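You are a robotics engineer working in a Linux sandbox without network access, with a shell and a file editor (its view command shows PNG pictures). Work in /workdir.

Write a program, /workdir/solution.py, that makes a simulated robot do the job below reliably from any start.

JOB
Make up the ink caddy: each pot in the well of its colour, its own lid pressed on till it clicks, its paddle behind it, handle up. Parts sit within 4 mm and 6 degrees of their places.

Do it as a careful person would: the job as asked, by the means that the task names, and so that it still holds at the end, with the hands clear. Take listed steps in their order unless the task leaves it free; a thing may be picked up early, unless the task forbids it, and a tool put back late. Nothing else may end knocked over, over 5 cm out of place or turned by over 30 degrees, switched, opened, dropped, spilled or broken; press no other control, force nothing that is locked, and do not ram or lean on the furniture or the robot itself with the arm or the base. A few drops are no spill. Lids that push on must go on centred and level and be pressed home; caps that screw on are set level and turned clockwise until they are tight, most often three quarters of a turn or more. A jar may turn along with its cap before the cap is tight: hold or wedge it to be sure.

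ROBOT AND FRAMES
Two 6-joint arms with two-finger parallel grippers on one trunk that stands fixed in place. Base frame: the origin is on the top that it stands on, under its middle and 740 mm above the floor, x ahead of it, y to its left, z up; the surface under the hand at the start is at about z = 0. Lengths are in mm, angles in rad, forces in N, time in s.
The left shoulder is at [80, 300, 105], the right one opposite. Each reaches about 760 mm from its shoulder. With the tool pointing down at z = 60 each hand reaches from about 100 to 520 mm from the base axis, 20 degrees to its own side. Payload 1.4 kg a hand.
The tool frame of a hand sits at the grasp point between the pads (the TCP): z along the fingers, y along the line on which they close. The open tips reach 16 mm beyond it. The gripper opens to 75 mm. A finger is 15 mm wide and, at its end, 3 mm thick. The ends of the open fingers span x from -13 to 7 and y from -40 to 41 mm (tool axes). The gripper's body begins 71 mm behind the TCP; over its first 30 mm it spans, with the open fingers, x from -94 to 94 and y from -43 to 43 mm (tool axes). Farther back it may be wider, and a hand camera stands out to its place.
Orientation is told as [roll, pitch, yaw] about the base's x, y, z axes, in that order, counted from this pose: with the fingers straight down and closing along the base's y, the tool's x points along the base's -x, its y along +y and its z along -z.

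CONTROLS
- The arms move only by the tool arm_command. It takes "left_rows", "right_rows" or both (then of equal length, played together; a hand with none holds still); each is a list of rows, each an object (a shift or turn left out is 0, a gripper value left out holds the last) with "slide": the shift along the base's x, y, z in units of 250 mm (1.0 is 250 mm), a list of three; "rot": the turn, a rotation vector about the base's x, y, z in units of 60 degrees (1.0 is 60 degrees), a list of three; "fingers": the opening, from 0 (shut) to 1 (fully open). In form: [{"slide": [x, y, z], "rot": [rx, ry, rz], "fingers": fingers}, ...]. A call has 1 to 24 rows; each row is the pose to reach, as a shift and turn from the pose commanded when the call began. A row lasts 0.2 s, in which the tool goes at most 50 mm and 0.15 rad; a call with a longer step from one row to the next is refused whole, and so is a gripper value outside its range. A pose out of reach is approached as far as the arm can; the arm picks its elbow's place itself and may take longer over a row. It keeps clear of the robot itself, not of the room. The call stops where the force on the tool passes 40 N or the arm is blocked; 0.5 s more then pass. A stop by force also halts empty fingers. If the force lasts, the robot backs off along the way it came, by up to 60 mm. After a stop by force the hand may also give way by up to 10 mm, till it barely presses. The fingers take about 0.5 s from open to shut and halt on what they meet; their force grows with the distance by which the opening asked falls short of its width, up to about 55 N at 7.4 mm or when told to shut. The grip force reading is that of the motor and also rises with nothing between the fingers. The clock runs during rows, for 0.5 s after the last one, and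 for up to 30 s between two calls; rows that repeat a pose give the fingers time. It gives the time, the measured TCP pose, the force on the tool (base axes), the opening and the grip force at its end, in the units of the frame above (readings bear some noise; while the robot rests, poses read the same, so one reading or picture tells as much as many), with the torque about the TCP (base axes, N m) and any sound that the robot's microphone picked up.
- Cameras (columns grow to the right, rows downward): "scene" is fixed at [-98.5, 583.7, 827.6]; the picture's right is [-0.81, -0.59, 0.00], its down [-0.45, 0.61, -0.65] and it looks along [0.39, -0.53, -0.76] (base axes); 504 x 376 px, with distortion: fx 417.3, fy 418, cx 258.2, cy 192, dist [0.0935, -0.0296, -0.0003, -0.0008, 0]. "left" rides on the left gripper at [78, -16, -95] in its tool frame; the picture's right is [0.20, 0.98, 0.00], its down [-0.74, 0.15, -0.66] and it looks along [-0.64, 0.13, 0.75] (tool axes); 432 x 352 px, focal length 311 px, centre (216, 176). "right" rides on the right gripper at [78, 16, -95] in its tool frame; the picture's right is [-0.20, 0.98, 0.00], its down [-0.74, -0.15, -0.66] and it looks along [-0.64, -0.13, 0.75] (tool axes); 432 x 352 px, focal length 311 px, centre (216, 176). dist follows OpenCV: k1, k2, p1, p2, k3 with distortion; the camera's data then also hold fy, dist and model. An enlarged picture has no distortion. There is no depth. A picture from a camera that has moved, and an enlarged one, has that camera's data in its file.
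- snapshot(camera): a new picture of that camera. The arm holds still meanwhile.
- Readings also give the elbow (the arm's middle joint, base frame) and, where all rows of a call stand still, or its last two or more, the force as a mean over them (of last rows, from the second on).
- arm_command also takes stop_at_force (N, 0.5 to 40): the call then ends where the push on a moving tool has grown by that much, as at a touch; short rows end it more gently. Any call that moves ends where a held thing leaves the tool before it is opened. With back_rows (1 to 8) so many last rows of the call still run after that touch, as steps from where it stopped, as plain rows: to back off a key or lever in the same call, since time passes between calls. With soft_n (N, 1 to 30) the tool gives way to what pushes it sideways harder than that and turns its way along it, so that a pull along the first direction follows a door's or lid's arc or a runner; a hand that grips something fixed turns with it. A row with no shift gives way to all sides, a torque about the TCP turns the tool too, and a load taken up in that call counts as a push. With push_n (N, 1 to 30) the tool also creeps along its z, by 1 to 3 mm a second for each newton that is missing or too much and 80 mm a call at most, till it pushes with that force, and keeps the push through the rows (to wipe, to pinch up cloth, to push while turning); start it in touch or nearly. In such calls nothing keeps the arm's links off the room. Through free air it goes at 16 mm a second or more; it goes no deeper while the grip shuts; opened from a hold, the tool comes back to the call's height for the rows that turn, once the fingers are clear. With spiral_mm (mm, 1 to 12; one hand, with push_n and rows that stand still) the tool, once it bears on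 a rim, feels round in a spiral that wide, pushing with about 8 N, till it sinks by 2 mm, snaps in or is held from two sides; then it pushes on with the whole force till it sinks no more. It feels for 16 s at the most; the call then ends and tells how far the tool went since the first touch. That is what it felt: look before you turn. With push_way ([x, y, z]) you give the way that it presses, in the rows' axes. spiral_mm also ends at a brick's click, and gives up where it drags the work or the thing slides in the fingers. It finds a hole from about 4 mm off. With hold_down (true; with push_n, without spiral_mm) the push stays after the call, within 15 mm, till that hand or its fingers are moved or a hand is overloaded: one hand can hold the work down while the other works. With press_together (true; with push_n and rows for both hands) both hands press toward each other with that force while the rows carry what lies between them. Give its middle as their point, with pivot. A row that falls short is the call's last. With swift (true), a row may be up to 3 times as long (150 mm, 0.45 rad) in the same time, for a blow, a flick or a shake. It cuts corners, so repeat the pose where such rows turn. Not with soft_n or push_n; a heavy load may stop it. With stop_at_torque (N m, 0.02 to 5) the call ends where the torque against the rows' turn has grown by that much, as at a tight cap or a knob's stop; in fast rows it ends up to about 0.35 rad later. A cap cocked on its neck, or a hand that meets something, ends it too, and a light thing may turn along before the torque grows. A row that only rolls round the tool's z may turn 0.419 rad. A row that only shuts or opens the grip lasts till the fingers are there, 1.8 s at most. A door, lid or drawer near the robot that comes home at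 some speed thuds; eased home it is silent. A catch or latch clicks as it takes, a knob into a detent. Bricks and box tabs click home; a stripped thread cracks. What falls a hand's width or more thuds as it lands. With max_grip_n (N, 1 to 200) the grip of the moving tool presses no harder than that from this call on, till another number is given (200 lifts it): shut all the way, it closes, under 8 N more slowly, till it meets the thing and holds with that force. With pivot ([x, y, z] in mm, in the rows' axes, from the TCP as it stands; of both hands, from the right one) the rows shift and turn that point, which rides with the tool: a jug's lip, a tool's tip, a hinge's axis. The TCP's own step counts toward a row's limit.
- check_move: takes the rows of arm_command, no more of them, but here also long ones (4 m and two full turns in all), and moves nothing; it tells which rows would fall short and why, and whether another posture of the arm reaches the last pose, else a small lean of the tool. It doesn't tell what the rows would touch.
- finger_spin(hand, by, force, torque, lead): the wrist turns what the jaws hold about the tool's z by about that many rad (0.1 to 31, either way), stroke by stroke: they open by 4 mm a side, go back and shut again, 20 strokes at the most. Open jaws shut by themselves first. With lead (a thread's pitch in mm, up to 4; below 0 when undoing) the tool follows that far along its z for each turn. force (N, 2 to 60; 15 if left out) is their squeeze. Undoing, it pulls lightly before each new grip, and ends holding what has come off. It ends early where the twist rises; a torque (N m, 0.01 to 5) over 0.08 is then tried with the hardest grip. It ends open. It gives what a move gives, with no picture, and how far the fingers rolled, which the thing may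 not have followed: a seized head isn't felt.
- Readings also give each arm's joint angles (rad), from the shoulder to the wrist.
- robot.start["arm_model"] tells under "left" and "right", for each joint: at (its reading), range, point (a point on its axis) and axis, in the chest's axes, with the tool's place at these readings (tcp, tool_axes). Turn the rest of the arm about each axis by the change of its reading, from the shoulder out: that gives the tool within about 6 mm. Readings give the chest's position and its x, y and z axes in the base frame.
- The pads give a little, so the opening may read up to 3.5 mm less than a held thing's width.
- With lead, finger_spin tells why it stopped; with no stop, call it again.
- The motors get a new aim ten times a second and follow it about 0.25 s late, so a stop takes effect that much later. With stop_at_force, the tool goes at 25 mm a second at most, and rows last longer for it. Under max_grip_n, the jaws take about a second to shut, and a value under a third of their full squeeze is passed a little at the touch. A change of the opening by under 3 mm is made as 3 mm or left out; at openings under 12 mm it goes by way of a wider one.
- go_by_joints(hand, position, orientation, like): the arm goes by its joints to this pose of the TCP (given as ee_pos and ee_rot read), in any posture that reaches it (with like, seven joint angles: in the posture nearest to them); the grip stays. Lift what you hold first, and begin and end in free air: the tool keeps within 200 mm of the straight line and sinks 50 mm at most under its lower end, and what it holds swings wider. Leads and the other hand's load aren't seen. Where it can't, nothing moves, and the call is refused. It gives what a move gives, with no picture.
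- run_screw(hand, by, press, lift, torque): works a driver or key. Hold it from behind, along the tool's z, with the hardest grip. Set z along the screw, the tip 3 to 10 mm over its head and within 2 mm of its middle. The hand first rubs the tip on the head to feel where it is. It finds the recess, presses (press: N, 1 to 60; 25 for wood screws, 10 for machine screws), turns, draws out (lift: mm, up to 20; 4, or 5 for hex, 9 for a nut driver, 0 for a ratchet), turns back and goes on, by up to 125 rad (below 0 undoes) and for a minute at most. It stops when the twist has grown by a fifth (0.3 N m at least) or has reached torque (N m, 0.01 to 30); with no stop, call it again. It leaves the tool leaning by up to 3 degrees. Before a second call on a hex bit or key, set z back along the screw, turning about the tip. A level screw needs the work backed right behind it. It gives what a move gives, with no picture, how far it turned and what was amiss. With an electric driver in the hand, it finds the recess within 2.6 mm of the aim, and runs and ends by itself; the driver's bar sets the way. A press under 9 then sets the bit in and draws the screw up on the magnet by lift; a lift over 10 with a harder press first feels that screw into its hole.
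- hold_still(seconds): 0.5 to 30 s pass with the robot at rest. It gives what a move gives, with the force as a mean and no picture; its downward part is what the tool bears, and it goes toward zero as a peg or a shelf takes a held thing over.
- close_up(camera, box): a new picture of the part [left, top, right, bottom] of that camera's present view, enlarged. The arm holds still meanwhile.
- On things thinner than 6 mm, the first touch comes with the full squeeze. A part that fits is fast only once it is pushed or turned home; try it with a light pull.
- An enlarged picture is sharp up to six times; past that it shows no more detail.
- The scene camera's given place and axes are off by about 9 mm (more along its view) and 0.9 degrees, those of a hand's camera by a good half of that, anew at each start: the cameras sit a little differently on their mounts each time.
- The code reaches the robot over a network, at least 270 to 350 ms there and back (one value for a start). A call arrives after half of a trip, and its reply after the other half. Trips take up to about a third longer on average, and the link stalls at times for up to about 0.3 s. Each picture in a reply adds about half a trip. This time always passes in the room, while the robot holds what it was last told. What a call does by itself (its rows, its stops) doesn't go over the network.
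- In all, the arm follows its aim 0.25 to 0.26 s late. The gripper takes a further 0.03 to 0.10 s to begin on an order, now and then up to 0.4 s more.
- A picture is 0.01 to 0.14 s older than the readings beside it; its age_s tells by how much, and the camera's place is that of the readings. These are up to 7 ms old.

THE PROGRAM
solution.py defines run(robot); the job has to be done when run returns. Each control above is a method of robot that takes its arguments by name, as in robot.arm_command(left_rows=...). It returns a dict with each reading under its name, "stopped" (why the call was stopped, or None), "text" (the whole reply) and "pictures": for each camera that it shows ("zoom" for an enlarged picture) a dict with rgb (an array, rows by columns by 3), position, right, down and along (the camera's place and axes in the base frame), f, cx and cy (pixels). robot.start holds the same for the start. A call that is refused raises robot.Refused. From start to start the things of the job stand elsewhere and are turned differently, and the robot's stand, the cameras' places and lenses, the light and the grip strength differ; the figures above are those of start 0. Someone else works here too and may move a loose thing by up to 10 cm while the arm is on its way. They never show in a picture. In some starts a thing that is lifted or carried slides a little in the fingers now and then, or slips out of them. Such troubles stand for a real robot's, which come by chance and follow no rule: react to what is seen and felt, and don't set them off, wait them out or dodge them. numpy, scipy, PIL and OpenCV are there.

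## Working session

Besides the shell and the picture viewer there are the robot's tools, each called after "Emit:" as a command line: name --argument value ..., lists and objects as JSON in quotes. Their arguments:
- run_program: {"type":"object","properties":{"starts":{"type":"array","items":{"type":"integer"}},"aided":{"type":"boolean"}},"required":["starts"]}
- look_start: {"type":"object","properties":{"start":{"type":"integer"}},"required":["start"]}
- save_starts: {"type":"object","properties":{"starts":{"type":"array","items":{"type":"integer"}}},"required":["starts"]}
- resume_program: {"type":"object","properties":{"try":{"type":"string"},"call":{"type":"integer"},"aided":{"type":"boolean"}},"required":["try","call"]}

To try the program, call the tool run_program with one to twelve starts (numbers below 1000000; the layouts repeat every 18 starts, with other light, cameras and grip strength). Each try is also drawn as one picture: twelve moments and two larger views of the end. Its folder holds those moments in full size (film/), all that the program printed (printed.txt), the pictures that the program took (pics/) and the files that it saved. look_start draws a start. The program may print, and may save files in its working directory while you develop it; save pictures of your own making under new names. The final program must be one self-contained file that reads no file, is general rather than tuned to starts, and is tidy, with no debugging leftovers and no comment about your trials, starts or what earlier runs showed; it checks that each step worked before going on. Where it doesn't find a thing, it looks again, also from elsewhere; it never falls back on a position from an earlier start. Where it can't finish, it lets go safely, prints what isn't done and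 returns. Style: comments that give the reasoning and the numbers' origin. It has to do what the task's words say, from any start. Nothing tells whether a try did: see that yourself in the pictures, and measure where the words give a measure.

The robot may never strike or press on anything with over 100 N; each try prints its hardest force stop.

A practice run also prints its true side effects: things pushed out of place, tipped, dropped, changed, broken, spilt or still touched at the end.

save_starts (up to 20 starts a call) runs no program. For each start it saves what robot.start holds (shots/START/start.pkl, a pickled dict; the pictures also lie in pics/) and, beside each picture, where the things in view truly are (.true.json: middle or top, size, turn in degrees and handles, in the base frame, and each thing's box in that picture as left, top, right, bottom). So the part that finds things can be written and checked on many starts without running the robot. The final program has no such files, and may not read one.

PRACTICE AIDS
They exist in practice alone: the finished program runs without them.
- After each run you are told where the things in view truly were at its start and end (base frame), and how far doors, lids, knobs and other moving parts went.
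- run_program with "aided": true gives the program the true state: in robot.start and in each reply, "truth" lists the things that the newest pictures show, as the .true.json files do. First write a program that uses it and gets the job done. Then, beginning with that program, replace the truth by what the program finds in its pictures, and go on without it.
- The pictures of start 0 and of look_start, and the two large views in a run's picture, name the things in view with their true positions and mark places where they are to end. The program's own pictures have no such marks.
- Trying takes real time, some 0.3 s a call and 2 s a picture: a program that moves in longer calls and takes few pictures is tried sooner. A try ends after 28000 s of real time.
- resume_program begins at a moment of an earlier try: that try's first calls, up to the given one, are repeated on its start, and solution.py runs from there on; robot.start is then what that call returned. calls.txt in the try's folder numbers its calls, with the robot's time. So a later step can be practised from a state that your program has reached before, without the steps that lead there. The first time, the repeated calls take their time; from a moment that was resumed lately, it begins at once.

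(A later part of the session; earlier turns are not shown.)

```bash
cd /workdir; wc -l src/*.py; cat src/a_geom.py src/b_things.py
```

```text
   98 src/a_geom.py
  320 src/b_things.py
  156 src/c_view.py
  309 src/d_arm.py
  339 src/e_cell.py
  435 src/f_job.py
 1657 total
import collections
import copy
import itertools

import cv2
import numpy as np
from scipy.ndimage import gaussian_filter1d, maximum_filter
from scipy.optimize import least_squares
from scipy.spatial.transform import Rotation

inv, norm, rad = np.linalg.inv, np.linalg.norm, np.radians
UP = np.array([0.0, 0.0, 1.0])


class Trouble(Exception):
    """A step has not worked."""


class Slip(Trouble):
    """A load has left the fingers."""


# ---------------------------------------------------------------- poses (4 x 4 matrices, mm)

def frame(place=(0, 0, 0), turn=(0, 0, 0)):
    """The pose at a place, turned by a rotation vector."""
    pose = np.eye(4)
    pose[:3, :3] = cv2.Rodrigues(np.array(turn, float))[0]
    pose[:3, 3] = place
    return pose


def from_axes(place, axes):
    """The pose at a place whose x, y and z axes are the given (rounded) rows."""
    return frame(place, Rotation.from_matrix(np.array(axes, float).T).as_rotvec())


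def upright(place, yaw=0.0):
    return frame(place, (0, 0, yaw))


def tool_pose(place, heading, lean):
    """The tool pointing down, then leaning its tips toward a heading; its camera trails."""
    return upright(place, heading) @ frame(turn=(0, np.pi - lean, 0))


def shifted(pose, shift):
    return frame(shift) @ pose


def apply(pose, points):
    return np.asarray(points, float) @ pose[:3, :3].T + pose[:3, 3]


def turn_of(pose):
    return Rotation.from_matrix(pose[:3, :3]).as_rotvec()


def yaw_of(pose):
    """The turn about the vertical, told by the y axis, which stays level in tool and things."""
    return np.arctan2(-pose[0, 1], pose[1, 1])


def tilt_of(pose):
    return np.arccos(np.clip(pose[2, 2], -1, 1))


def lean_of(tool):
    return np.arctan2(tool[:3, 2] @ level(yaw_of(tool)), -tool[2, 2])


def bearing(vector):
    return np.arctan2(vector[1], vector[0])


def level(angle):
    """The level unit vectors at these bearings."""
    return np.stack([np.cos(angle), np.sin(angle), np.zeros_like(angle)], axis=-1)


def wrap(angle, period=2 * np.pi):
    return (angle + period / 2) % period - period / 2


def ramp(value, low, high):
    return np.clip((value - low) / (high - low), 0, 1)


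def partway(start, goal, share):
    shift, turn = goal[:3, 3] - start[:3, 3], turn_of(goal @ inv(start))
    return frame(start[:3, 3] + share * shift, share * turn) @ shifted(start, -start[:3, 3])


def between(start, goal, step):
    """Poses on the straight way after start up to goal, `step` mm or step / 300 rad apart."""
    length = max(norm(goal[:3, 3] - start[:3, 3]), 300 * norm(turn_of(goal @ inv(start))))
    count = int(length / step) + 1
    return [partway(start, goal, k / count) for k in range(1, count + 1)]


# ---------------------------------------------------------------- colours

COLOURS = ("blue", "yellow", "red", "white", "black")   # as the caddy's labels run
# How the paints look to the hand cameras, as red, green and blue from 0 to 1.
TINT = {"blue": (0.10, 0.22, 0.60), "yellow": (0.78, 0.58, 0.09), "red": (0.62, 0.12, 0.12),
        "white": (0.66, 0.65, 0.61), "black": (0.09, 0.09, 0.09), "wood": (0.45, 0.28, 0.14)}
# What is left of a colour where its brightness can't be relied on.
HUE = dict(zip(COLOURS, ("blue", "yellow", "red", "grey", "grey")))
ANY, DARKER = np.zeros(3), -np.ones(3) / np.sqrt(3)


def contrast(inner, outer):
    """The way in which the colour changes across an edge from one paint into another."""
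    inner, outer = np.array(TINT[inner]), np.array(TINT[outer])
    change = (inner - outer) / (inner + outer + 0.1)
    return change / (norm(change) + 1e-9)


def likeness(rgb, colour, usual):
    """How like a colour each pixel is, from 0 to 1; `usual` is the picture's middling brightness.

    Log ratios of the channels hardly change with shade. Wood has 0.35 to 0.7 of red over blue,
    white and black paint under 0.3; the ramps leave room for a camera's colour cast.
    """
    red, green, blue = np.log(rgb + 0.03).transpose(2, 0, 1)
    brightness = green - np.log(usual + 0.03)
    if colour == "blue":
        return ramp(blue - red, 0.15, 0.45) * ramp(blue - green, 0.1, 0.3)
    if colour == "red":
        return ramp(red - green, 0.4, 0.7) * ramp(green - blue, 0.5, 0.3)
    if colour == "yellow":
        return ramp(green - blue, 0.65, 0.9) * ramp(red - green, 0.55, 0.4)
    if colour in ("black", "deep black"):
        # Black paint lies about 1 under the usual brightness, and wood in the hand's shadow 0.5.
        limit = -0.4 if colour == "black" else -0.65
        return ramp(np.abs(red - blue), 0.65, 0.45) * ramp(brightness, limit, limit - 0.25)
    if colour == "white":
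        return ramp(np.abs(red - blue), 0.42, 0.3) * ramp(brightness, -0.5, -0.2)
    return ramp(np.abs(red - blue), 0.52, 0.38)   # any grey


# ---------------------------------------------------------------- edges
# Edges are four arrays with a row for each sample: its point, the direction along the edge, the
# direction into the thing, and the contrast to expect on going in.

def join(parts):
    return [np.vstack(column) for column in zip(*parts)]


def only(edges, kept):
    return [column[kept] for column in edges]


def line(start, end, inward, count, change=ANY):
    start, way = np.array(start, float), np.subtract(end, start)
    points = start + np.outer((np.arange(count) + 0.5) / count, way)
    return [points] + [np.tile(v, (count, 1)) for v in (way / norm(way), inward, change)]


def hoop(radius, centre, keep=None, change=ANY, inward=None):
    """A level circle; `keep` picks samples by their outward directions."""
    out = level(np.arange(48) * np.pi / 24)
    out = out[keep(out)] if keep else out
    return [centre + radius * out, np.cross(UP, out), -out if inward is None else 0 * out + inward,
            np.tile(change, (len(out), 1))]


def lathe(profile, eye):
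    """The outline of a convex turned body whose profile, (radius, height), runs upward."""
    def faces_eye(out, low, high):
        return (high[1] - low[1]) * (out @ eye - low[0]) > (high[0] - low[0]) * (eye[2] - low[1])

    parts = []
    for below, corner, above in zip(profile, profile[1:], profile[2:]):
        parts.append(hoop(corner[0], corner[1] * UP,
                          lambda out: faces_eye(out, below, corner) != faces_eye(out, corner, above)))
    for low, high in zip(profile, profile[1:]):
        if low[0] == high[0] < norm(eye[:2]):
            for out in level(bearing(eye) + np.arccos(low[0] / norm(eye[:2])) * np.array([-1, 1])):
                parts.append(line(low[0] * out + low[1] * UP, low[0] * out + high[1] * UP, -out,
                                  int((high[1] - low[1]) / 4)))
    return join(parts)


def block(half, low, high, rounding, eye):
    """The outline of an upright box with rounded edges."""
    middle, core = (low + high) / 2 * UP, np.array([*half, (high - low) / 2]) - rounding
    parts = []
    for axis, along in enumerate(np.eye(3)):
        for signs in itertools.product((-1, 1), repeat=2):
            corner = np.insert(signs, axis, 0) * core
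            sight = eye - middle - corner
            if np.count_nonzero(sight * corner > 0) == 1:
                out = np.cross(along, sight)
                out *= np.sign(out @ corner) / norm(out)
                centre, reach = middle + corner + rounding * out, 0.9 * core[axis] * along
                parts.append(line(centre - reach, centre + reach, -out, int(3.2 * core[axis] ** 0.5)))
    return join(parts)


def ring(radius, height, degrees=range(0, 360, 45)):
    return radius * level(rad(degrees)) + height * UP


# ---------------------------------------------------------------- the things of the job
# All sizes are in mm and were measured on enlarged pictures of the parts.

BOARD = 9.0     # the height of the boards on which the parts lie
POCKET = 29.0   # how deep a paddle stands in its holder on the board


class Thing:
    """A thing whose frame sits in the middle of its foot. It rides on its carrier, if it has one.

    `solids` are its bulk: upright boxes as (middle y, half x, half y, corner radius, low, high).
    `probes` are groups of points that should show a colour (True) or not; x points at the camera.
    `floor` is the height at which it stands, `sunk` how much of it a well, holder or slot hides.
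    The fingers take it across its `width` with their `tips` so high over its foot. `proof` is how
    well edges and colours must fit to tell it from all else: the plainer its shape, the better.
    `slant` is the tilt (rad) with which it still goes into its place.
    """

    turns = False   # whether its turn about its axis can be seen
    height = 0.0

    def __init__(self, colour):
        self.colour, self.carrier, self.local, self.floor, self.sunk = colour, None, None, BOARD, -1.0

    def __str__(self):
        return f"{self.colour} {type(self).__name__.lower()}"

    @property
    def pose(self):
        return self.carrier.pose @ self.local if self.carrier else self.local

    def put(self, pose, carrier=None):
        self.carrier, self.local = carrier, inv(carrier.pose) @ pose if carrier else pose

    def edges(self, eye):
        edges = self.outline(eye)
        return only(edges, edges[0][:, 2] > self.sunk)

    def bodies(self, swell=0.0, storeys=2):
        """Points round each solid, in the thing's frame."""
        out = level(np.arange(0.5, 16) * np.pi / 8)
        return [np.vstack([np.sign(out) * (x - corner, y - corner, 0) + (corner + swell) * out
                           + (0, middle, z) for z in np.linspace(low - swell, high + swell, storeys)])
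                for middle, x, y, corner, low, high in self.solids]

    def distance(self, points):
        """How far each point is from the thing; below 0 inside of it."""
        local, least = apply(inv(self.pose), points), np.inf
        for middle, x, y, corner, low, high in self.solids:
            out = np.abs(local - (0, middle, (low + high) / 2)) - (x, y, (high - low) / 2)
            out = np.c_[norm(np.maximum(out[:, :2] + corner, 0), axis=1) - corner, out[:, 2]]
            least = np.minimum(least, norm(np.maximum(out, 0), axis=1) + np.minimum(out.max(1), 0))
        return least


class Pot(Thing):
    solids = ((0, 22.5, 22.5, 22.5, 0, 40), (0, 20.5, 20.5, 20.5, 40, 52))
    width, height, tips, proof, slant = 45.0, 52.0, 25.0, 0.35, 0.03

    def outline(self, eye):
        def near(out):
            return out @ eye > 22.5 + 0.25 * norm(eye[:2])

        body = lathe(((0, 0), (20.7, 0), (22.5, 1.8), (22.5, 39)), eye)
        neck = lathe(((20.5, 41), (20.5, 50.2), (18.7, 52), (0, 52)), eye)
        ink = contrast(self.colour, "white")
        parts = [body, neck]
        # The ink lies a little under the rim, which hides its near edge, and from the side all of it.
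        if eye[2] - 52 > 0.55 * norm(eye[:2]):
            parts += [hoop(17.6, 52 * UP, lambda out: out @ eye > 17, ink),
                      hoop(17.6, 50.7 * UP, lambda out: out @ eye <= 17, ink)]
        if self.colour != "white":
            parts += [hoop(22.5, 21 * UP, near, ink, UP), hoop(22.5, 38.4 * UP, near, ink, -UP)]
        return join(parts)

    def probes(self):
        front, flanks = (-45, -15, 15, 45), (-95, 95)
        around = np.vstack([ring(29, 12, flanks), ring(29, 34, flanks), ring(28, 52, (150, 210))])
        return [(ring(12, 51), self.colour, True),
                (np.vstack([ring(22.5, 15, front), ring(20.5, 47, front)]), "white", True),
                (around, self.colour, False)]


class Toppled(Thing):
    """A pot that lies on its side after a fall, with its mouth toward x."""

    solids = ((0, 26, 22.5, 2, 0, 45),)
    width, height, tips, proof, turns = 45.0, 45.0, 13.0, 0.25, True
    POT = frame((-26, 0, 22.5), (0, np.pi / 2, 0))   # the frame of the pot itself

    def __str__(self):
        return f"toppled {self.colour} pot"

    def outline(self, eye):
        points, along, inward, change = Pot(self.colour).outline(apply(inv(self.POT), eye))
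        return [apply(self.POT, points), along @ self.POT[:3, :3].T, inward @ self.POT[:3, :3].T, change]

    def probes(self):
        def bands(*heights):
            return apply(self.POT, np.vstack([ring(22, z, (130, 160, 200, 230)) for z in heights]))

        flanks = np.array(list(itertools.product((-15, 0, 15), (-36, 36), [22.5])))
        return [(bands(8, 16), "white", True), (bands(44, 48), "white", True),
                (bands(24, 36), self.colour, True), (flanks, "white", False)]


class Lid(Thing):
    solids = ((0, 25, 25, 25, 0, 14),)
    width, height, tips, proof, slant = 50.0, 14.0, 3.0, 0.6, 0.012

    def outline(self, eye):
        return lathe(((0, 0), (25, 0), (25, 12.6), (23.6, 14), (0, 14)), eye)

    def probes(self):
        return [(np.vstack([ring(8, 14), ring(20, 14)]), self.colour, True),
                (ring(31, 14, (90, 120, 150, 180, 210, 240, 270)), self.colour, False),
                (ring(31, 0, (-75, -45, -15, 15, 45, 75)), self.colour, False)]


class Paddle(Thing):
    """Its blade is the lower half, and wide along y. The handle's bulk allows for its leaning."""

    solids = ((0, 2, 10, 0.1, 0, 50), (0, 9, 6.8, 2.8, 50, 100))
    width, height, tips, proof, slant, turns = 13.6, 100.0, 56.0, 0.5, 0.04, True

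    def outline(self, eye):
        paint = contrast(self.colour, "wood")
        blade, handle = block((2, 10), 0, 50, 0, eye), block((5, 6.8), 51, 100, 2.8, eye)
        if self.sunk < 0:
            # Over its slot, a dark blade is told from the dark of the slot by its hue alone.
            paint = paint - 0.9 * min(0, paint.mean())
            handle[3] = handle[3] + DARKER * (self.colour == "black")
        blade[3] = blade[3] + paint / norm(paint)
        # Where blade and handle meet, only the ends of the blade's shoulder stand out.
        _, y, z = blade[0].T
        bare = np.where(z < 50, (z > self.sunk + 3) | (self.sunk < 0), np.abs(y) > 7.3)
        if self.sunk < 0:
            # In the hand the fingers flank the handle. Its top alone tells how the paddle has
            # swung, so that edge counts fourfold.
            top = (handle[0][:, 2] > 97) & (np.abs(handle[1][:, 1]) > 0.9)
            return join([only(blade, bare)] + [only(handle, top)] * 4)
        # The near lip of its holder or slot cuts across the blade.
        lip = np.array([3 * np.sign(eye[0]), 0, self.sunk + 0.1])
        return join([only(blade, bare), only(handle, handle[0][:, 2] > 54),
                     line(lip - (0, 8, 0), lip + (0, 8, 0), UP, 8, paint)])

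    def painted(self, view, pose, height):
        """Whether the blade shows the same paint at a height as it does 20 mm farther up.

        Wood differs from each paint by a factor of 1.8 in some channel, shade on a blade by 1.2.
        """
        spots = np.array([[(-2, y, z) for y in range(-6, 7, 2)] for z in (height, height + 20)])
        lower, upper = np.median(view.sample(view.rgb, view.pixels(apply(pose, spots))), axis=1) + 0.03
        return np.abs(np.log(lower / upper)).max() < np.log(1.45)

    def probes(self):
        return [(np.vstack([ring(2, z, (-60, 60)) for z in (38, 46, 58, 66)]), self.colour, True),
                (np.vstack([ring(2, z, (-60, 60)) for z in (74, 82, 90, 96)]), self.colour, True),
                (np.vstack([ring(16, z, (-90, 90)) for z in (45, 60, 75, 90)]), self.colour, False),
                (ring(8, 108, (140, 180, 220)), self.colour, False)]


class Caddy(Thing):
    """Its x runs along the wells from blue to black, its y from the labels to the slotted rail."""

    solids = ((0, 165, 63, 0.1, 0, 34), (51, 165, 12, 0.1, 34, 50))
    turns = True
    PITCH, DECK, RAIL, WELL_Y, SLOT_Y, LABEL_Y = 64.0, 34.0, 50.0, -15.0, 49.0, -51.85
    WELL, SLOT = 20.0, 36.0   # their depths

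    def __init__(self, parts):
        super().__init__(None)
        self.parts, self.floor = parts, 0.0

    def __str__(self):
        return "caddy"

    def station(self, colour):
        return self.PITCH * (COLOURS.index(colour) - 2)

    def cargo(self):
        """By colour, the pot or lid that is uppermost in a well, with its place on the caddy."""
        return {part.colour: (part, (inv(self.pose) @ part.pose)[:3, 3]) for part in self.parts
                if part.carrier is self and not part.turns or isinstance(part.carrier, Pot)}

    def outline(self, eye):
        x_way, y_way = np.eye(3)[:2]
        toward = np.sign(eye[1] - self.SLOT_Y)
        parts = [line((-165, -63, 34), (165, -63, 34), y_way, 30)]
        parts += [line((x, -63, 34), (x, 25, 34), -x * x_way / 165, 10) for x in (-165, 165)]
        parts += [line((-165, y, 50), (165, y, 50), y_way, 30) for y in (39, 63)]
        for colour in COLOURS:
            x, paint = self.station(colour), contrast(colour, "wood")
            parts.append(hoop(23.25, (x, self.WELL_Y, self.DECK), change=DARKER))
            for side in (-1, 1):
                y, end = self.LABEL_Y + 7.15 * side, x + 20.1 * side
                parts += [line((x - 18, y, 34.3), (x + 18, y, 34.3), -side * y_way, 10, paint),
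                          line((end, -58, 34.3), (end, -46, 34.3), -side * x_way, 4, paint)]
                # A slot's mouth is chamfered: the dark begins at its top on the near side, and
                # at the chamfer's foot on the far side and at the ends.
                y, z = (3.75, 50) if side == toward else (3.0, 48.1)
                y, end = self.SLOT_Y + side * y, x + 11.1 * side
                parts += [line((x - 10, y, z), (x + 10, y, z), -side * y_way, 8, DARKER),
                          line((end, 48 - toward, 48.1), (end, 50 - toward, 48.1), -side * x_way, 3,
                               DARKER)]
        return join(parts)

    def probes(self):
        """Each well's colour shows on its label, or on the pot or lid, which may hide the label."""
        spots = np.array([(x, self.LABEL_Y + y, self.DECK) for x in (-13, 0, 13) for y in (-2, 2)])
        probes = {colour: (spots + (self.station(colour), 0, 0), HUE[colour], True) for colour in COLOURS}
        for colour, (part, place) in self.cargo().items():
            probes[colour] = (part.probes()[0][0] + place, colour, True)
        return list(probes.values())
```

```bash
cd /workdir; cat src/c_view.py src/d_arm.py
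```

```text
# ---------------------------------------------------------------- pictures

class View:
    """A picture with its camera's pose, and a mask of the pixels that nothing screens."""

    def __init__(self, picture, camera):
        self.rgb = cv2.GaussianBlur(picture["rgb"].astype(np.float32) / 255, (0, 0), 0.6)
        self.focal, self.centre = picture["f"], np.array([picture["cx"], picture["cy"]])
        self.camera, self.eye = camera, camera[:3, 3]
        self.open = np.ones(self.rgb.shape[:2], np.float32)
        self.colours = {}

    def pixels(self, points):
        local = (points - self.eye) @ self.camera[:3, :3]
        return self.focal * local[..., :2] / np.maximum(local[..., 2:], 5) + self.centre

    def screened(self, bodies):
        """This view without the pixels that these convex bodies cover."""
        view = copy.copy(self)
        view.open = self.open.copy()
        for body in bodies:
            if ((body - self.eye) @ self.camera[:3, 2]).max() > 5:
                corners = np.clip(self.pixels(body), -9000, 9000).astype(np.int32)
                cv2.fillConvexPoly(view.open, cv2.convexHull(corners), 0)
        return view

    @staticmethod
    def sample(image, pixels):
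        """The image's values at an array (n, m, 2) of pixels; 0 outside of it."""
        at = (pixels - 0.5).astype(np.float32)
        return cv2.remap(image, at[..., 0], at[..., 1], cv2.INTER_LINEAR)

    def shows(self, colour, points):
        """How far each group of points (an array n, m, 3) shows a colour, from 0 to 1."""
        if colour not in self.colours:
            usual = np.median(self.rgb[self.open >= self.open.max(), 1])
            self.colours[colour] = likeness(self.rgb, colour, usual).astype(np.float32)
        pixels = self.pixels(points)
        like, seen = self.sample(self.colours[colour], pixels), self.sample(self.open, pixels)
        # A point that is out of sight speaks neither for nor against it.
        return (seen * like + (1 - seen) * 0.5).mean(1)

    def resemblance(self, thing, places, yaws):
        """How well the colours fit the thing if it stands at each place, from 0 to 1."""
        forward, left = level(yaws)[:, None], level(yaws + np.pi / 2)[:, None]
        score = np.ones(len(places))
        for points, colour, present in thing.probes():
            x, y, z = points[points[:, 2] > thing.sunk].T[:, :, None]
            colour = "deep black" if colour == "black" and not present else colour
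            shown = self.shows(colour, places[:, None] + x * forward + y * left + z * UP)
            score *= shown if present else 1 - shown
        return score

    def candidates(self, thing, height):
        """The poses on a level at which the colours fit the thing best, from a 4 mm grid."""
        grid = np.stack(np.meshgrid(np.arange(60.0, 600, 4), np.arange(-660.0, 660, 4), [height]), -1)
        grid = grid[:, :, 0]
        found = []
        for yaw in rad(np.arange(0, 360, 6)) if isinstance(thing, (Caddy, Toppled)) else [None]:
            mark = thing.probes()[0 if yaw is None else 2][0].mean(0)
            inside = self.sample(self.open, self.pixels(grid + apply(upright(0, yaw or 0), mark))) > 0
            places = grid[inside]
            if len(places):
                yaws = bearing((self.eye - places).T) if yaw is None else np.full(len(places), yaw)
                score = np.zeros(inside.shape)
                score[inside] = self.resemblance(thing, places, yaws)
                peaks = ((score > 0.2) & (score == maximum_filter(score, 5)))[inside]
                found += zip(score[inside][peaks], places[peaks], yaws[peaks])
        found.sort(key=lambda candidate: -candidate[0])
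        return [upright(place, yaw) for _, place, yaw in found[:4]]

    def measure(self, edges, pose, reach):
        """Seeks each sample of a thing's edges across its projected line, `reach` pixels each way.

        Gives the pixels found, the lines' normals, which samples are in sight, and how strong an
        edge each has found, or 0.
        """
        points, along, inward, change = edges
        pixels = self.pixels(apply(pose, points))
        tangent = self.pixels(apply(pose, points + 0.1 * along)) - pixels
        tangent /= norm(tangent, axis=1, keepdims=True) + 1e-9
        normal = tangent[:, ::-1] * (1, -1)
        inside = self.pixels(apply(pose, points + 0.1 * inward)) - pixels
        normal *= np.sign((normal * inside).sum(1, keepdims=True))
        steps = np.arange(-reach - 2, reach + 2.01, 0.5)
        across = pixels[:, None] + steps[:, None] * normal[:, None]
        profile = np.mean([self.sample(self.rgb, across + k * tangent[:, None])
                           for k in (-1.5, -0.5, 0.5, 1.5)], axis=0)
        # The slope is taken relative to the brightness, so that it is the same in shade.
        slope = 2 * gaussian_filter1d(profile, 1.2, axis=1, order=1)
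        slope /= profile.mean(1, keepdims=True) + 0.05
        strength = np.where(change.any(1)[:, None], np.einsum("nsk,nk->ns", slope, change),
                            norm(slope, axis=2))
        clear = self.sample(self.open, across) > 0.99
        clear = clear[:, :-8] & clear[:, 8:]
        nearness = 1 - 0.6 * (steps[4:-4] / (reach + 1)) ** 2
        best = np.argmax(strength[:, 4:-4] * nearness * clear, axis=1) + 4
        before, peak, after = (strength[np.arange(len(best)), best + k] for k in (-1, 0, 1))
        vertex = np.clip((before - after) / np.minimum(before - 2 * peak + after, -1e-9) / 2, -1, 1)
        found = pixels + (steps[best] + vertex / 2)[:, None] * normal
        in_sight = clear[:, clear.shape[1] // 2]
        met = in_sight & (peak > 0.025) & (peak >= np.maximum(before, after))
        return found, normal, in_sight, peak * met


# What a fit goes by: a view, a function that gives edges for an eye, where on the fitted pose
# these edges sit, and by how many mm they may be off from there.
Source = collections.namedtuple("Source", "view edges at play", defaults=(0, 0))


class Fit:
    """A pose fitted to the edges of its sources, which are sought `reach` mm round a guess.

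    `spread` tells how far the pose may lie from the guess: mm along and rad about its own axes.
    `share` is the part of the edge samples in sight that were met and `count` their number. In
    `strength` faint edges, as of shadows and highlights, count for less. `doubt` is the covariance
    that is left of the six freedoms.
    """

    def __init__(self, sources, guess, spread, reach=4.0):
        shift, prior = np.zeros(6), np.diag(1 / np.square(spread))
        self.pose, self.doubt = guess, inv(prior)
        for stage, narrowing in enumerate((1, 1, 0.6, 0.4, 0.25, 0, 0)):
            if stage % 3 == 0:
                models = [edges(apply(inv(self.pose), view.eye) - at) for view, edges, at, _ in sources]
            found, soft, peaks, in_sight = [], [], [], 0
            for (view, _, at, play), (points, *ways) in zip(sources, models):
                points = points + at
                scale = view.focal / max(100, norm(view.eye - apply(self.pose, points.mean(0))))
                span = max(2, round((reach * narrowing + play) * scale))
                pixels, normal, seen, peak = view.measure([points, *ways], self.pose, span)
                met = peak > 0
                found.append((view, points[met], pixels[met], normal[met]))
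                soft += [max(0.5, span / 4, play * scale)] * met.sum()
                peaks += list(peak[met])
                in_sight += seen.sum()

            def misses(change):
                pose = guess @ frame(change[:3], change[3:])
                return np.concatenate([((view.pixels(apply(pose, points)) - pixels) * normal).sum(1)
                                       for view, points, pixels, normal in found])

            slope = np.array([misses(shift + 1e-4 * e) - misses(shift) for e in np.eye(6)]).T / 1e-4
            for _ in range(3):
                miss = misses(shift)
                # Cauchy weights. Neighbouring samples err alike, so four count as one.
                weight = 0.25 / (np.square(soft) + miss ** 2)
                self.doubt = inv(slope.T @ (slope * weight[:, None]) + prior)
                shift = shift - self.doubt @ (slope.T @ (weight * miss) + prior @ shift)
            self.pose = guess @ frame(shift[:3], shift[3:])
        self.count = int((np.abs(misses(shift)) < np.maximum(soft, 1.0)).sum())
        self.strength = np.minimum(peaks, 0.35) @ np.exp(-misses(shift) ** 2 / 2)
        self.share = self.count / max(1, in_sight)
        self.visible = in_sight / sum(len(edges[0]) for edges in models)


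# ---------------------------------------------------------------- the arms

JOINTS = [0, 1, 3, 4, 5, 6]   # the third of the seven readings belongs to no joint
# By how many rad each joint trails its command while it slides, as measured on the arm.
LAG = np.array([0.005, 0.013, 0.011, 0.006, 0.007, 0.008])
# A joint at rest sticks until its command is about twice that far off, so small steps don't take.
# Swung back by this much and brought in afresh, the tool lands within about half a millimetre.
SWING = np.array([0.012, -0.03, 0.0, 0.0, 0.022, 0.02])
# The hand's weight bends the joints unseen, by so many rad for each mm of its lever about them.
SAG = rad([0, 0.22, 0.58, 1.23, 0.34, 0]) / 200
# Slices of a finger as its camera sees it, from the tip back: tool z, least and greatest tool x,
# thickness, and by how much its inner face stands back from the pad's.
FINGER = np.array([(16, -6, 7, 3, 0), (-12, -26, 8, 7, 0.7), (-47, -55, 9, 17, 2), (-71, -94, 10, 24, 3.5)])
FULL_OPENING = 75.0


def hand_points(opening):
    """Points under the gripper's body and all over the fingers, in the tool's frame.

    A finger is a wedge whose base, 68 mm behind its tip, stands out as far ahead as the body does.
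    """
    points = list(itertools.product((-94, -80, -65, 34, 54, 74, 94), (-43, -28, -14, 0, 14, 28, 43), [-71]))
    for z in (16, 10, 3, -5, -14, -23, -32, -41, -50, -60, -71):
        low, high, thickness = (np.interp(-z, (-16, 50), ends) for ends in ((-7, -97), (7, 13), (3, 18)))
        points += [(x, side * (opening / 2 + y), z) for side in (-1, 1) for y in (0, thickness)
                   for x in np.linspace(low, high, 2 + int((high - low) / 12))]
    return np.array(points, float)


def hand_bodies(opening):
    """Convex pieces that cover what the hand's camera sees of the hand, with 1.5 mm to spare."""
    bodies = [np.array(list(itertools.product((-94, 15), (-62, 62), (-69, -100))), float)]
    for side, slices in itertools.product((-1, 1), zip(FINGER, FINGER[1:])):
        bodies.append(np.array([(x, side * (opening / 2 + y), z + 1.5) for z, low, high, thick, inner in slices
                                for x in (low - 1.5, high + 1) for y in (inner - 0.6, thick + 1.5)]))
    return bodies


def finger_edges(opening):
    """The sharp outer edges of both pads: their ends and their slanting sides."""
    parts = []
    for side in (-1, 1):
        y, inward = side * opening / 2, (0, side, 0)
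        parts += [line((7, y + 0.8 * side, 16), (7, y + 2.2 * side, 16), -UP, 3, DARKER),
                  line((4, y, 16), (-4, y, 16), inward, 6, DARKER),
                  line((-7.1, y, 14), (-31.8, y, -20), inward, 12, DARKER)]
    return join(parts)


class Arm:
    """An arm with its camera. A posture is six joint readings.

    `pose` is where the tool truly is. Calibration finds what that takes: the `offsets` of the
    readings and the `stance` of the whole arm, and with them `mount`, the camera's pose on the
    tool. `aim` is the posture last asked for, `command` the pose that the robot is believed to
    hold as its command, and `way` the sense in which each joint last moved.
    """

    def __init__(self, robot, side):
        self.robot, self.side, self.load, self.clicked = robot, side, None, False
        model, chest = robot.start["arm_model"][side], np.array(robot.start["chest position"])
        self.rest, self.limits, self.pivots, self.axes = (
            np.array(model[key], float)[JOINTS] for key in ("at", "range", "point", "axis"))
        self.pivots += chest
        self.axes /= norm(self.axes, axis=1, keepdims=True)
        self.rest_pose = from_axes(model["tcp"] + chest, model["tool_axes"])
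        self.foot, self.outward = self.pivots[0] * (1, 1, 0), np.sign(self.pivots[0, 1])
        self.offsets, self.way, self.opening = np.zeros(6), np.zeros(6), FULL_OPENING
        self.posture, self.stance = self.rest, np.eye(4)
        self.read(robot.start)
        self.aim, self.command = self.posture, self.forward(self.posture)
        picture = robot.start["pictures"][side]
        self.mount = inv(self.command) @ from_axes(
            picture["position"], [picture[axis] for axis in ("right", "down", "along")])

    def chain(self, angles):
        """The tool's pose at these joint angles, and how it moves with each joint."""
        turn, shift, pivots, axes = np.eye(3), np.zeros(3), [], []
        for pivot, axis, angle in zip(self.pivots, self.axes, angles - self.rest):
            pivots.append(turn @ pivot + shift)
            axes.append(turn @ axis)
            turn = turn @ cv2.Rodrigues(axis * angle)[0]
            shift = pivots[-1] - turn @ pivot
        pose = frame(shift)
        pose[:3, :3] = turn
        pose = pose @ self.rest_pose
        return pose, np.vstack([np.cross(axes, pose[:3, 3] - pivots).T, np.transpose(axes)])

    def forward(self, angles):
        return self.chain(angles)[0]

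    def sag(self, angles):
        """What the joints give under the hand, whose weight sits 100 mm behind the TCP."""
        pose, slope = self.chain(angles)
        return -SAG * (slope[2] + np.cross(slope[3:].T, -100 * pose[:3, 2])[:, 2])

    def true_pose(self, posture):
        angles = posture + self.offsets
        return self.stance @ self.forward(angles + self.sag(angles))

    def inverse(self, pose, angles):
        """The joint angles for a pose by Newton's method from a guess; None if there are none."""
        for _ in range(25):
            now, slope = self.chain(angles)
            miss = np.r_[pose[:3, 3] - now[:3, 3], cv2.Rodrigues(pose[:3, :3] @ now[:3, :3].T)[0][:, 0]]
            if norm(miss[:3]) < 0.01 and norm(miss[3:]) < 1e-4:
                return angles
            step = np.linalg.lstsq(slope, miss, rcond=None)[0]
            angles = np.clip(angles + step / max(1, np.abs(step).max() / 0.5), *self.limits.T)
        return None

    def solve(self, pose, near=None, spare=0.04):
        """The posture that truly gives a pose, with `spare` rad left to each joint, or None."""
        if near is None:
            near = self.rest - bearing(pose[:3, 3] - self.base) * np.array([1, 0, 0, 0, 0, 0])
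        angles = self.inverse(inv(self.stance) @ pose, near + self.offsets)
        if angles is None:
            return None
        posture = angles - self.sag(angles) - self.offsets
        return posture if self.leeway(posture) >= spare else None

    def leeway(self, posture):
        """How far a posture stays from the arm's limits, in rad or in units of 300 mm."""
        # The robot keeps the wrist 110 mm from the arm's own foot, and a low camera up to 95 mm.
        # The hand has to stay 70 mm from the mast that stands at the origin.
        pose = self.forward(posture)
        camera, wrist = apply(pose, [(78, 0, -95), (0, 0, -100)]) - self.foot
        hand = apply(pose, list(itertools.product((-95, 0, 95), (-43, 0, 43), [-70])))
        gap = min(norm(wrist[:2]) - 110, norm(camera[:2]) - np.interp(camera[2], (125, 215), (95, 0)),
                  norm(hand[:, :2], axis=1).min() - 70)
        # Under 0.6 rad the elbow is nearly straight, and the arm is hard to steer.
        return min(*(posture - self.limits[:, 0]), *(self.limits[:, 1] - posture), posture[2] - 0.6, gap / 300)

    def eased(self, pose):
        """The pose, leaning more or turned toward the arm's line if it takes that to reach it; or None."""
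        place, steps = pose[:3, 3], rad(np.arange(5, 31, 5))
        off = wrap(self.heading_to(place) - yaw_of(pose))
        poses = [pose] + [pose @ frame(turn=(0, -more, 0)) for more in steps if not self.load]
        poses += [upright(place, np.sign(off) * more) @ shifted(pose, -place) for more in steps if more < abs(off)]
        return next((pose for pose in poses if self.solve(pose) is not None), None)

    def heading_to(self, place):
        return bearing(place - self.base)

    def reach(self, pose):
        return norm((pose[:3, 3] - self.base)[:2])

    @property
    def base(self):
        return apply(self.stance, self.foot)

    @property
    def aimed_pose(self):
        return self.true_pose(self.aim)

    def read(self, reply):
        """Takes a reply's readings. The tool's pose is told more finely than the joints."""
        turn = Rotation.from_euler("xyz", reply[f"{self.side}_ee_rot"]).as_rotvec()
        pose = frame(reply[f"{self.side}_ee_pos"], turn) @ frame(turn=(0, np.pi, 0))
        angles = np.array(reply[f"{self.side}_joint angles"])[JOINTS]
        finer = self.inverse(pose, angles)
        self.posture = angles if finer is None else finer
        self.pose = self.true_pose(self.posture)
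        self.width = reply[f"{self.side}_gripper_width"]

    def send(self, commands, **options):
        """Plays commanded poses, a row each, and gives the last reply."""
        for first in range(0, len(commands), 24):
            part = commands[first:first + 24]
            rows = [{"slide": ((pose[:3, 3] - self.command[:3, 3]) / 250).tolist(),
                     "rot": (turn_of(pose @ inv(self.command)) / rad(60)).tolist(),
                     "fingers": self.opening / FULL_OPENING} for pose in part]
            reply = self.robot.arm_command(**{f"{self.side}_rows": rows}, **options)
            self.read(reply)
            self.command = part[-1]
            self.clicked |= any(word in str(reply.get("heard")) for word in ("snap", "click"))
            if reply["stopped"]:
                # The robot has chosen its own command, near to where the tool is.
                self.way = np.zeros(6)
                self.resync()
                break
        if self.load and self.width < self.load.width - 7:
            thing, self.load = self.load, None
            thing.put(upright((*thing.pose[:2, 3], thing.floor), yaw_of(thing.pose)))
            raise Slip(f"the {thing} has slipped out of the {self.side} hand")
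        return reply

    def resync(self):
        self.aim, self.command = self.posture, self.forward(self.posture + LAG * self.way)

    def play(self, postures, **options):
        """Goes through postures, commanding each joint ahead by what it will trail."""
        commands = [self.command]
        for posture in postures:
            self.way = np.where(np.abs(posture - self.aim) > 5e-4, np.sign(posture - self.aim), self.way)
            self.aim = posture
            ahead = np.clip(posture + LAG * self.way, *(self.limits + (0.005, -0.005)).T)
            # A row may be 50 mm and 0.15 rad long.
            commands += between(commands[-1], self.forward(ahead), 44)
        return self.send(commands[1:], **options)

    def postures(self, poses, spare=0.0):
        """The postures along a way of poses, or None if one is out of reach."""
        chain = [self.aim]
        for pose in poses:
            chain.append(self.solve(pose, chain[-1], spare))
            if chain[-1] is None:
                return None
        return chain[1:]

    def glide(self, corners, step, **options):
        """Goes straight from pose to pose by `step` mm a row."""
        legs = zip([self.aimed_pose] + corners, corners)
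        postures = self.postures([pose for leg in legs for pose in between(*leg, step) + [leg[1]]], -0.1)
        if postures is None:
            raise Trouble(f"the {self.side} arm can't reach {corners[-1][:3, 3].round()}")
        return self.play(postures, **options)

    def move(self, corners, step=22.0, allowed=7.0):
        """Glides through free air, and makes up for it if the tool ends well off its goal."""
        for allowed in (allowed, allowed, 2 * allowed):
            if self.glide(corners, step)["stopped"]:
                break
            if norm(self.pose[:3, 3] - corners[-1][:3, 3]) < allowed:
                return
            self.resync()
            corners = corners[-1:]
        raise Trouble(f"the {self.side} hand was held up on its way to {corners[-1][:3, 3].round()}")

    def settle(self, goal, point, tolerance):
        """Brings a point (tool frame) to its place at the goal pose, from 12 mm above.

        The joints then stand as they do in a steady descent, which can follow without a jerk.
        """
        posture, above = self.solve(goal, self.aim, -0.1), self.solve(shifted(goal, 12 * UP), self.aim, -0.1)
        if posture is None or above is None:
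            raise Trouble(f"the {self.side} arm can't reach {goal[:3, 3].round()}")
        swing = np.where(SWING, SWING, above - posture)
        for _ in range(5):
            self.play([posture + share * swing for share in (1, 1, 0.75, 0.5, 0.3, 0.15, 0, 0)])
            miss = apply(self.pose, point) - apply(goal, point)
            # A large miss is an error of the believed command; half of a small one is chance.
            trust = 1.0 if norm(miss) > 2.5 else 0.5
            self.command = self.forward(posture + LAG * self.way + trust * (self.posture - posture))
            if norm(miss * (1, 1, 0.3)) < tolerance:
                break

    def grip(self, opening, squeeze=200):
        self.opening = opening
        return self.send([self.command] * 3, max_grip_n=squeeze)

    def picture(self, points=None):
        """A new picture; with points, enlarged round them up to three times."""
        if points is None:
            return self.robot.snapshot(camera=self.side)["pictures"][self.side]
        whole = View(self.robot.start["pictures"][self.side], self.pose @ self.mount)
        size, pixels = np.array(whole.open.shape[::-1]), whole.pixels(points)
        half = size / 2 * np.clip((np.ptp(pixels, axis=0) / size).max(), 1 / 3, 1)
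        middle = np.clip((pixels.min(0) + pixels.max(0)) / 2, half, size - half)
        box = np.r_[middle - half, middle + half].round().astype(int).tolist()
        return self.robot.close_up(camera=self.side, box=box)["pictures"]["zoom"]

    def view(self, picture, pose=None):
        """The picture as a view from the tool's pose, without the pixels of the hand itself."""
        pose = self.pose if pose is None else pose
        return View(picture, pose @ self.mount).screened(
            [apply(pose, body) for body in hand_bodies(self.width)])

    def find_fingers(self, pictures):
        """Corrects the camera's place on the tool by where its pictures show the open pads."""
        edges = finger_edges(self.width)
        sources = [Source(View(picture, self.mount), lambda eye: edges) for picture in pictures]
        fits = [Fit(sources, frame(guess), [8, 8, 8] + [0.005] * 3)
                for guess in itertools.product((-7, 0, 7), repeat=3)]
        best = max(fits, key=lambda fit: fit.count)
        if best.share < 0.6:
            raise Trouble(f"the {self.side} camera doesn't show its fingers clearly")
        self.mount = shifted(self.mount, -best.pose[:3, 3])

    def calibrate(self, sightings, caddy, mount):
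        """Finds the errors of the arm and of the given mount that let all sightings agree.

        A sighting is a posture, the caddy's pose as the camera saw it, and that pose's doubt.
        Gives the caddy's pose and each sighting's miss, in standard deviations.
        """
        def adopt(x):
            # The first joint's offset can't be told from the caddy's place, so it stays 0. The
            # shoulder and the elbow always read about 0.4 degrees high.
            self.offsets = np.r_[0, x[:2] - 0.007, x[2:5]]
            self.mount, self.stance = frame(turn=x[5:8]) @ mount, frame(x[8] * UP)
            self.pose = self.true_pose(self.posture)
            return upright((*(caddy[:2, 3] + x[9:11]), 0), yaw_of(caddy) + x[11])

        def misses(x):
            back = inv(adopt(x))
            gaps = [back @ self.true_pose(posture) @ self.mount @ seen for posture, seen, _ in sightings]
            return np.array([white @ np.r_[gap[:3, 3], turn_of(gap)]
                             for gap, white in zip(gaps, whiteners)])

        # The play of the joints leaves about 0.7 mm and 0.2 degrees unexplained.
        noise = np.diag(np.square([0.7] * 3 + [0.0035] * 3))
        whiteners = [inv(np.linalg.cholesky(doubt + noise)) for _, _, doubt in sightings]
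        spread = np.array([0.005] * 2 + [0.05] * 3 + [0.01] * 3 + [2, 100, 100, 1])
        found = least_squares(lambda x: np.r_[misses(x).ravel(), x / spread], np.zeros(12),
                              x_scale=spread, loss="soft_l1", f_scale=2).x
        rest = np.sqrt(np.mean(misses(found) ** 2, axis=1))
        return adopt(found), rest
```

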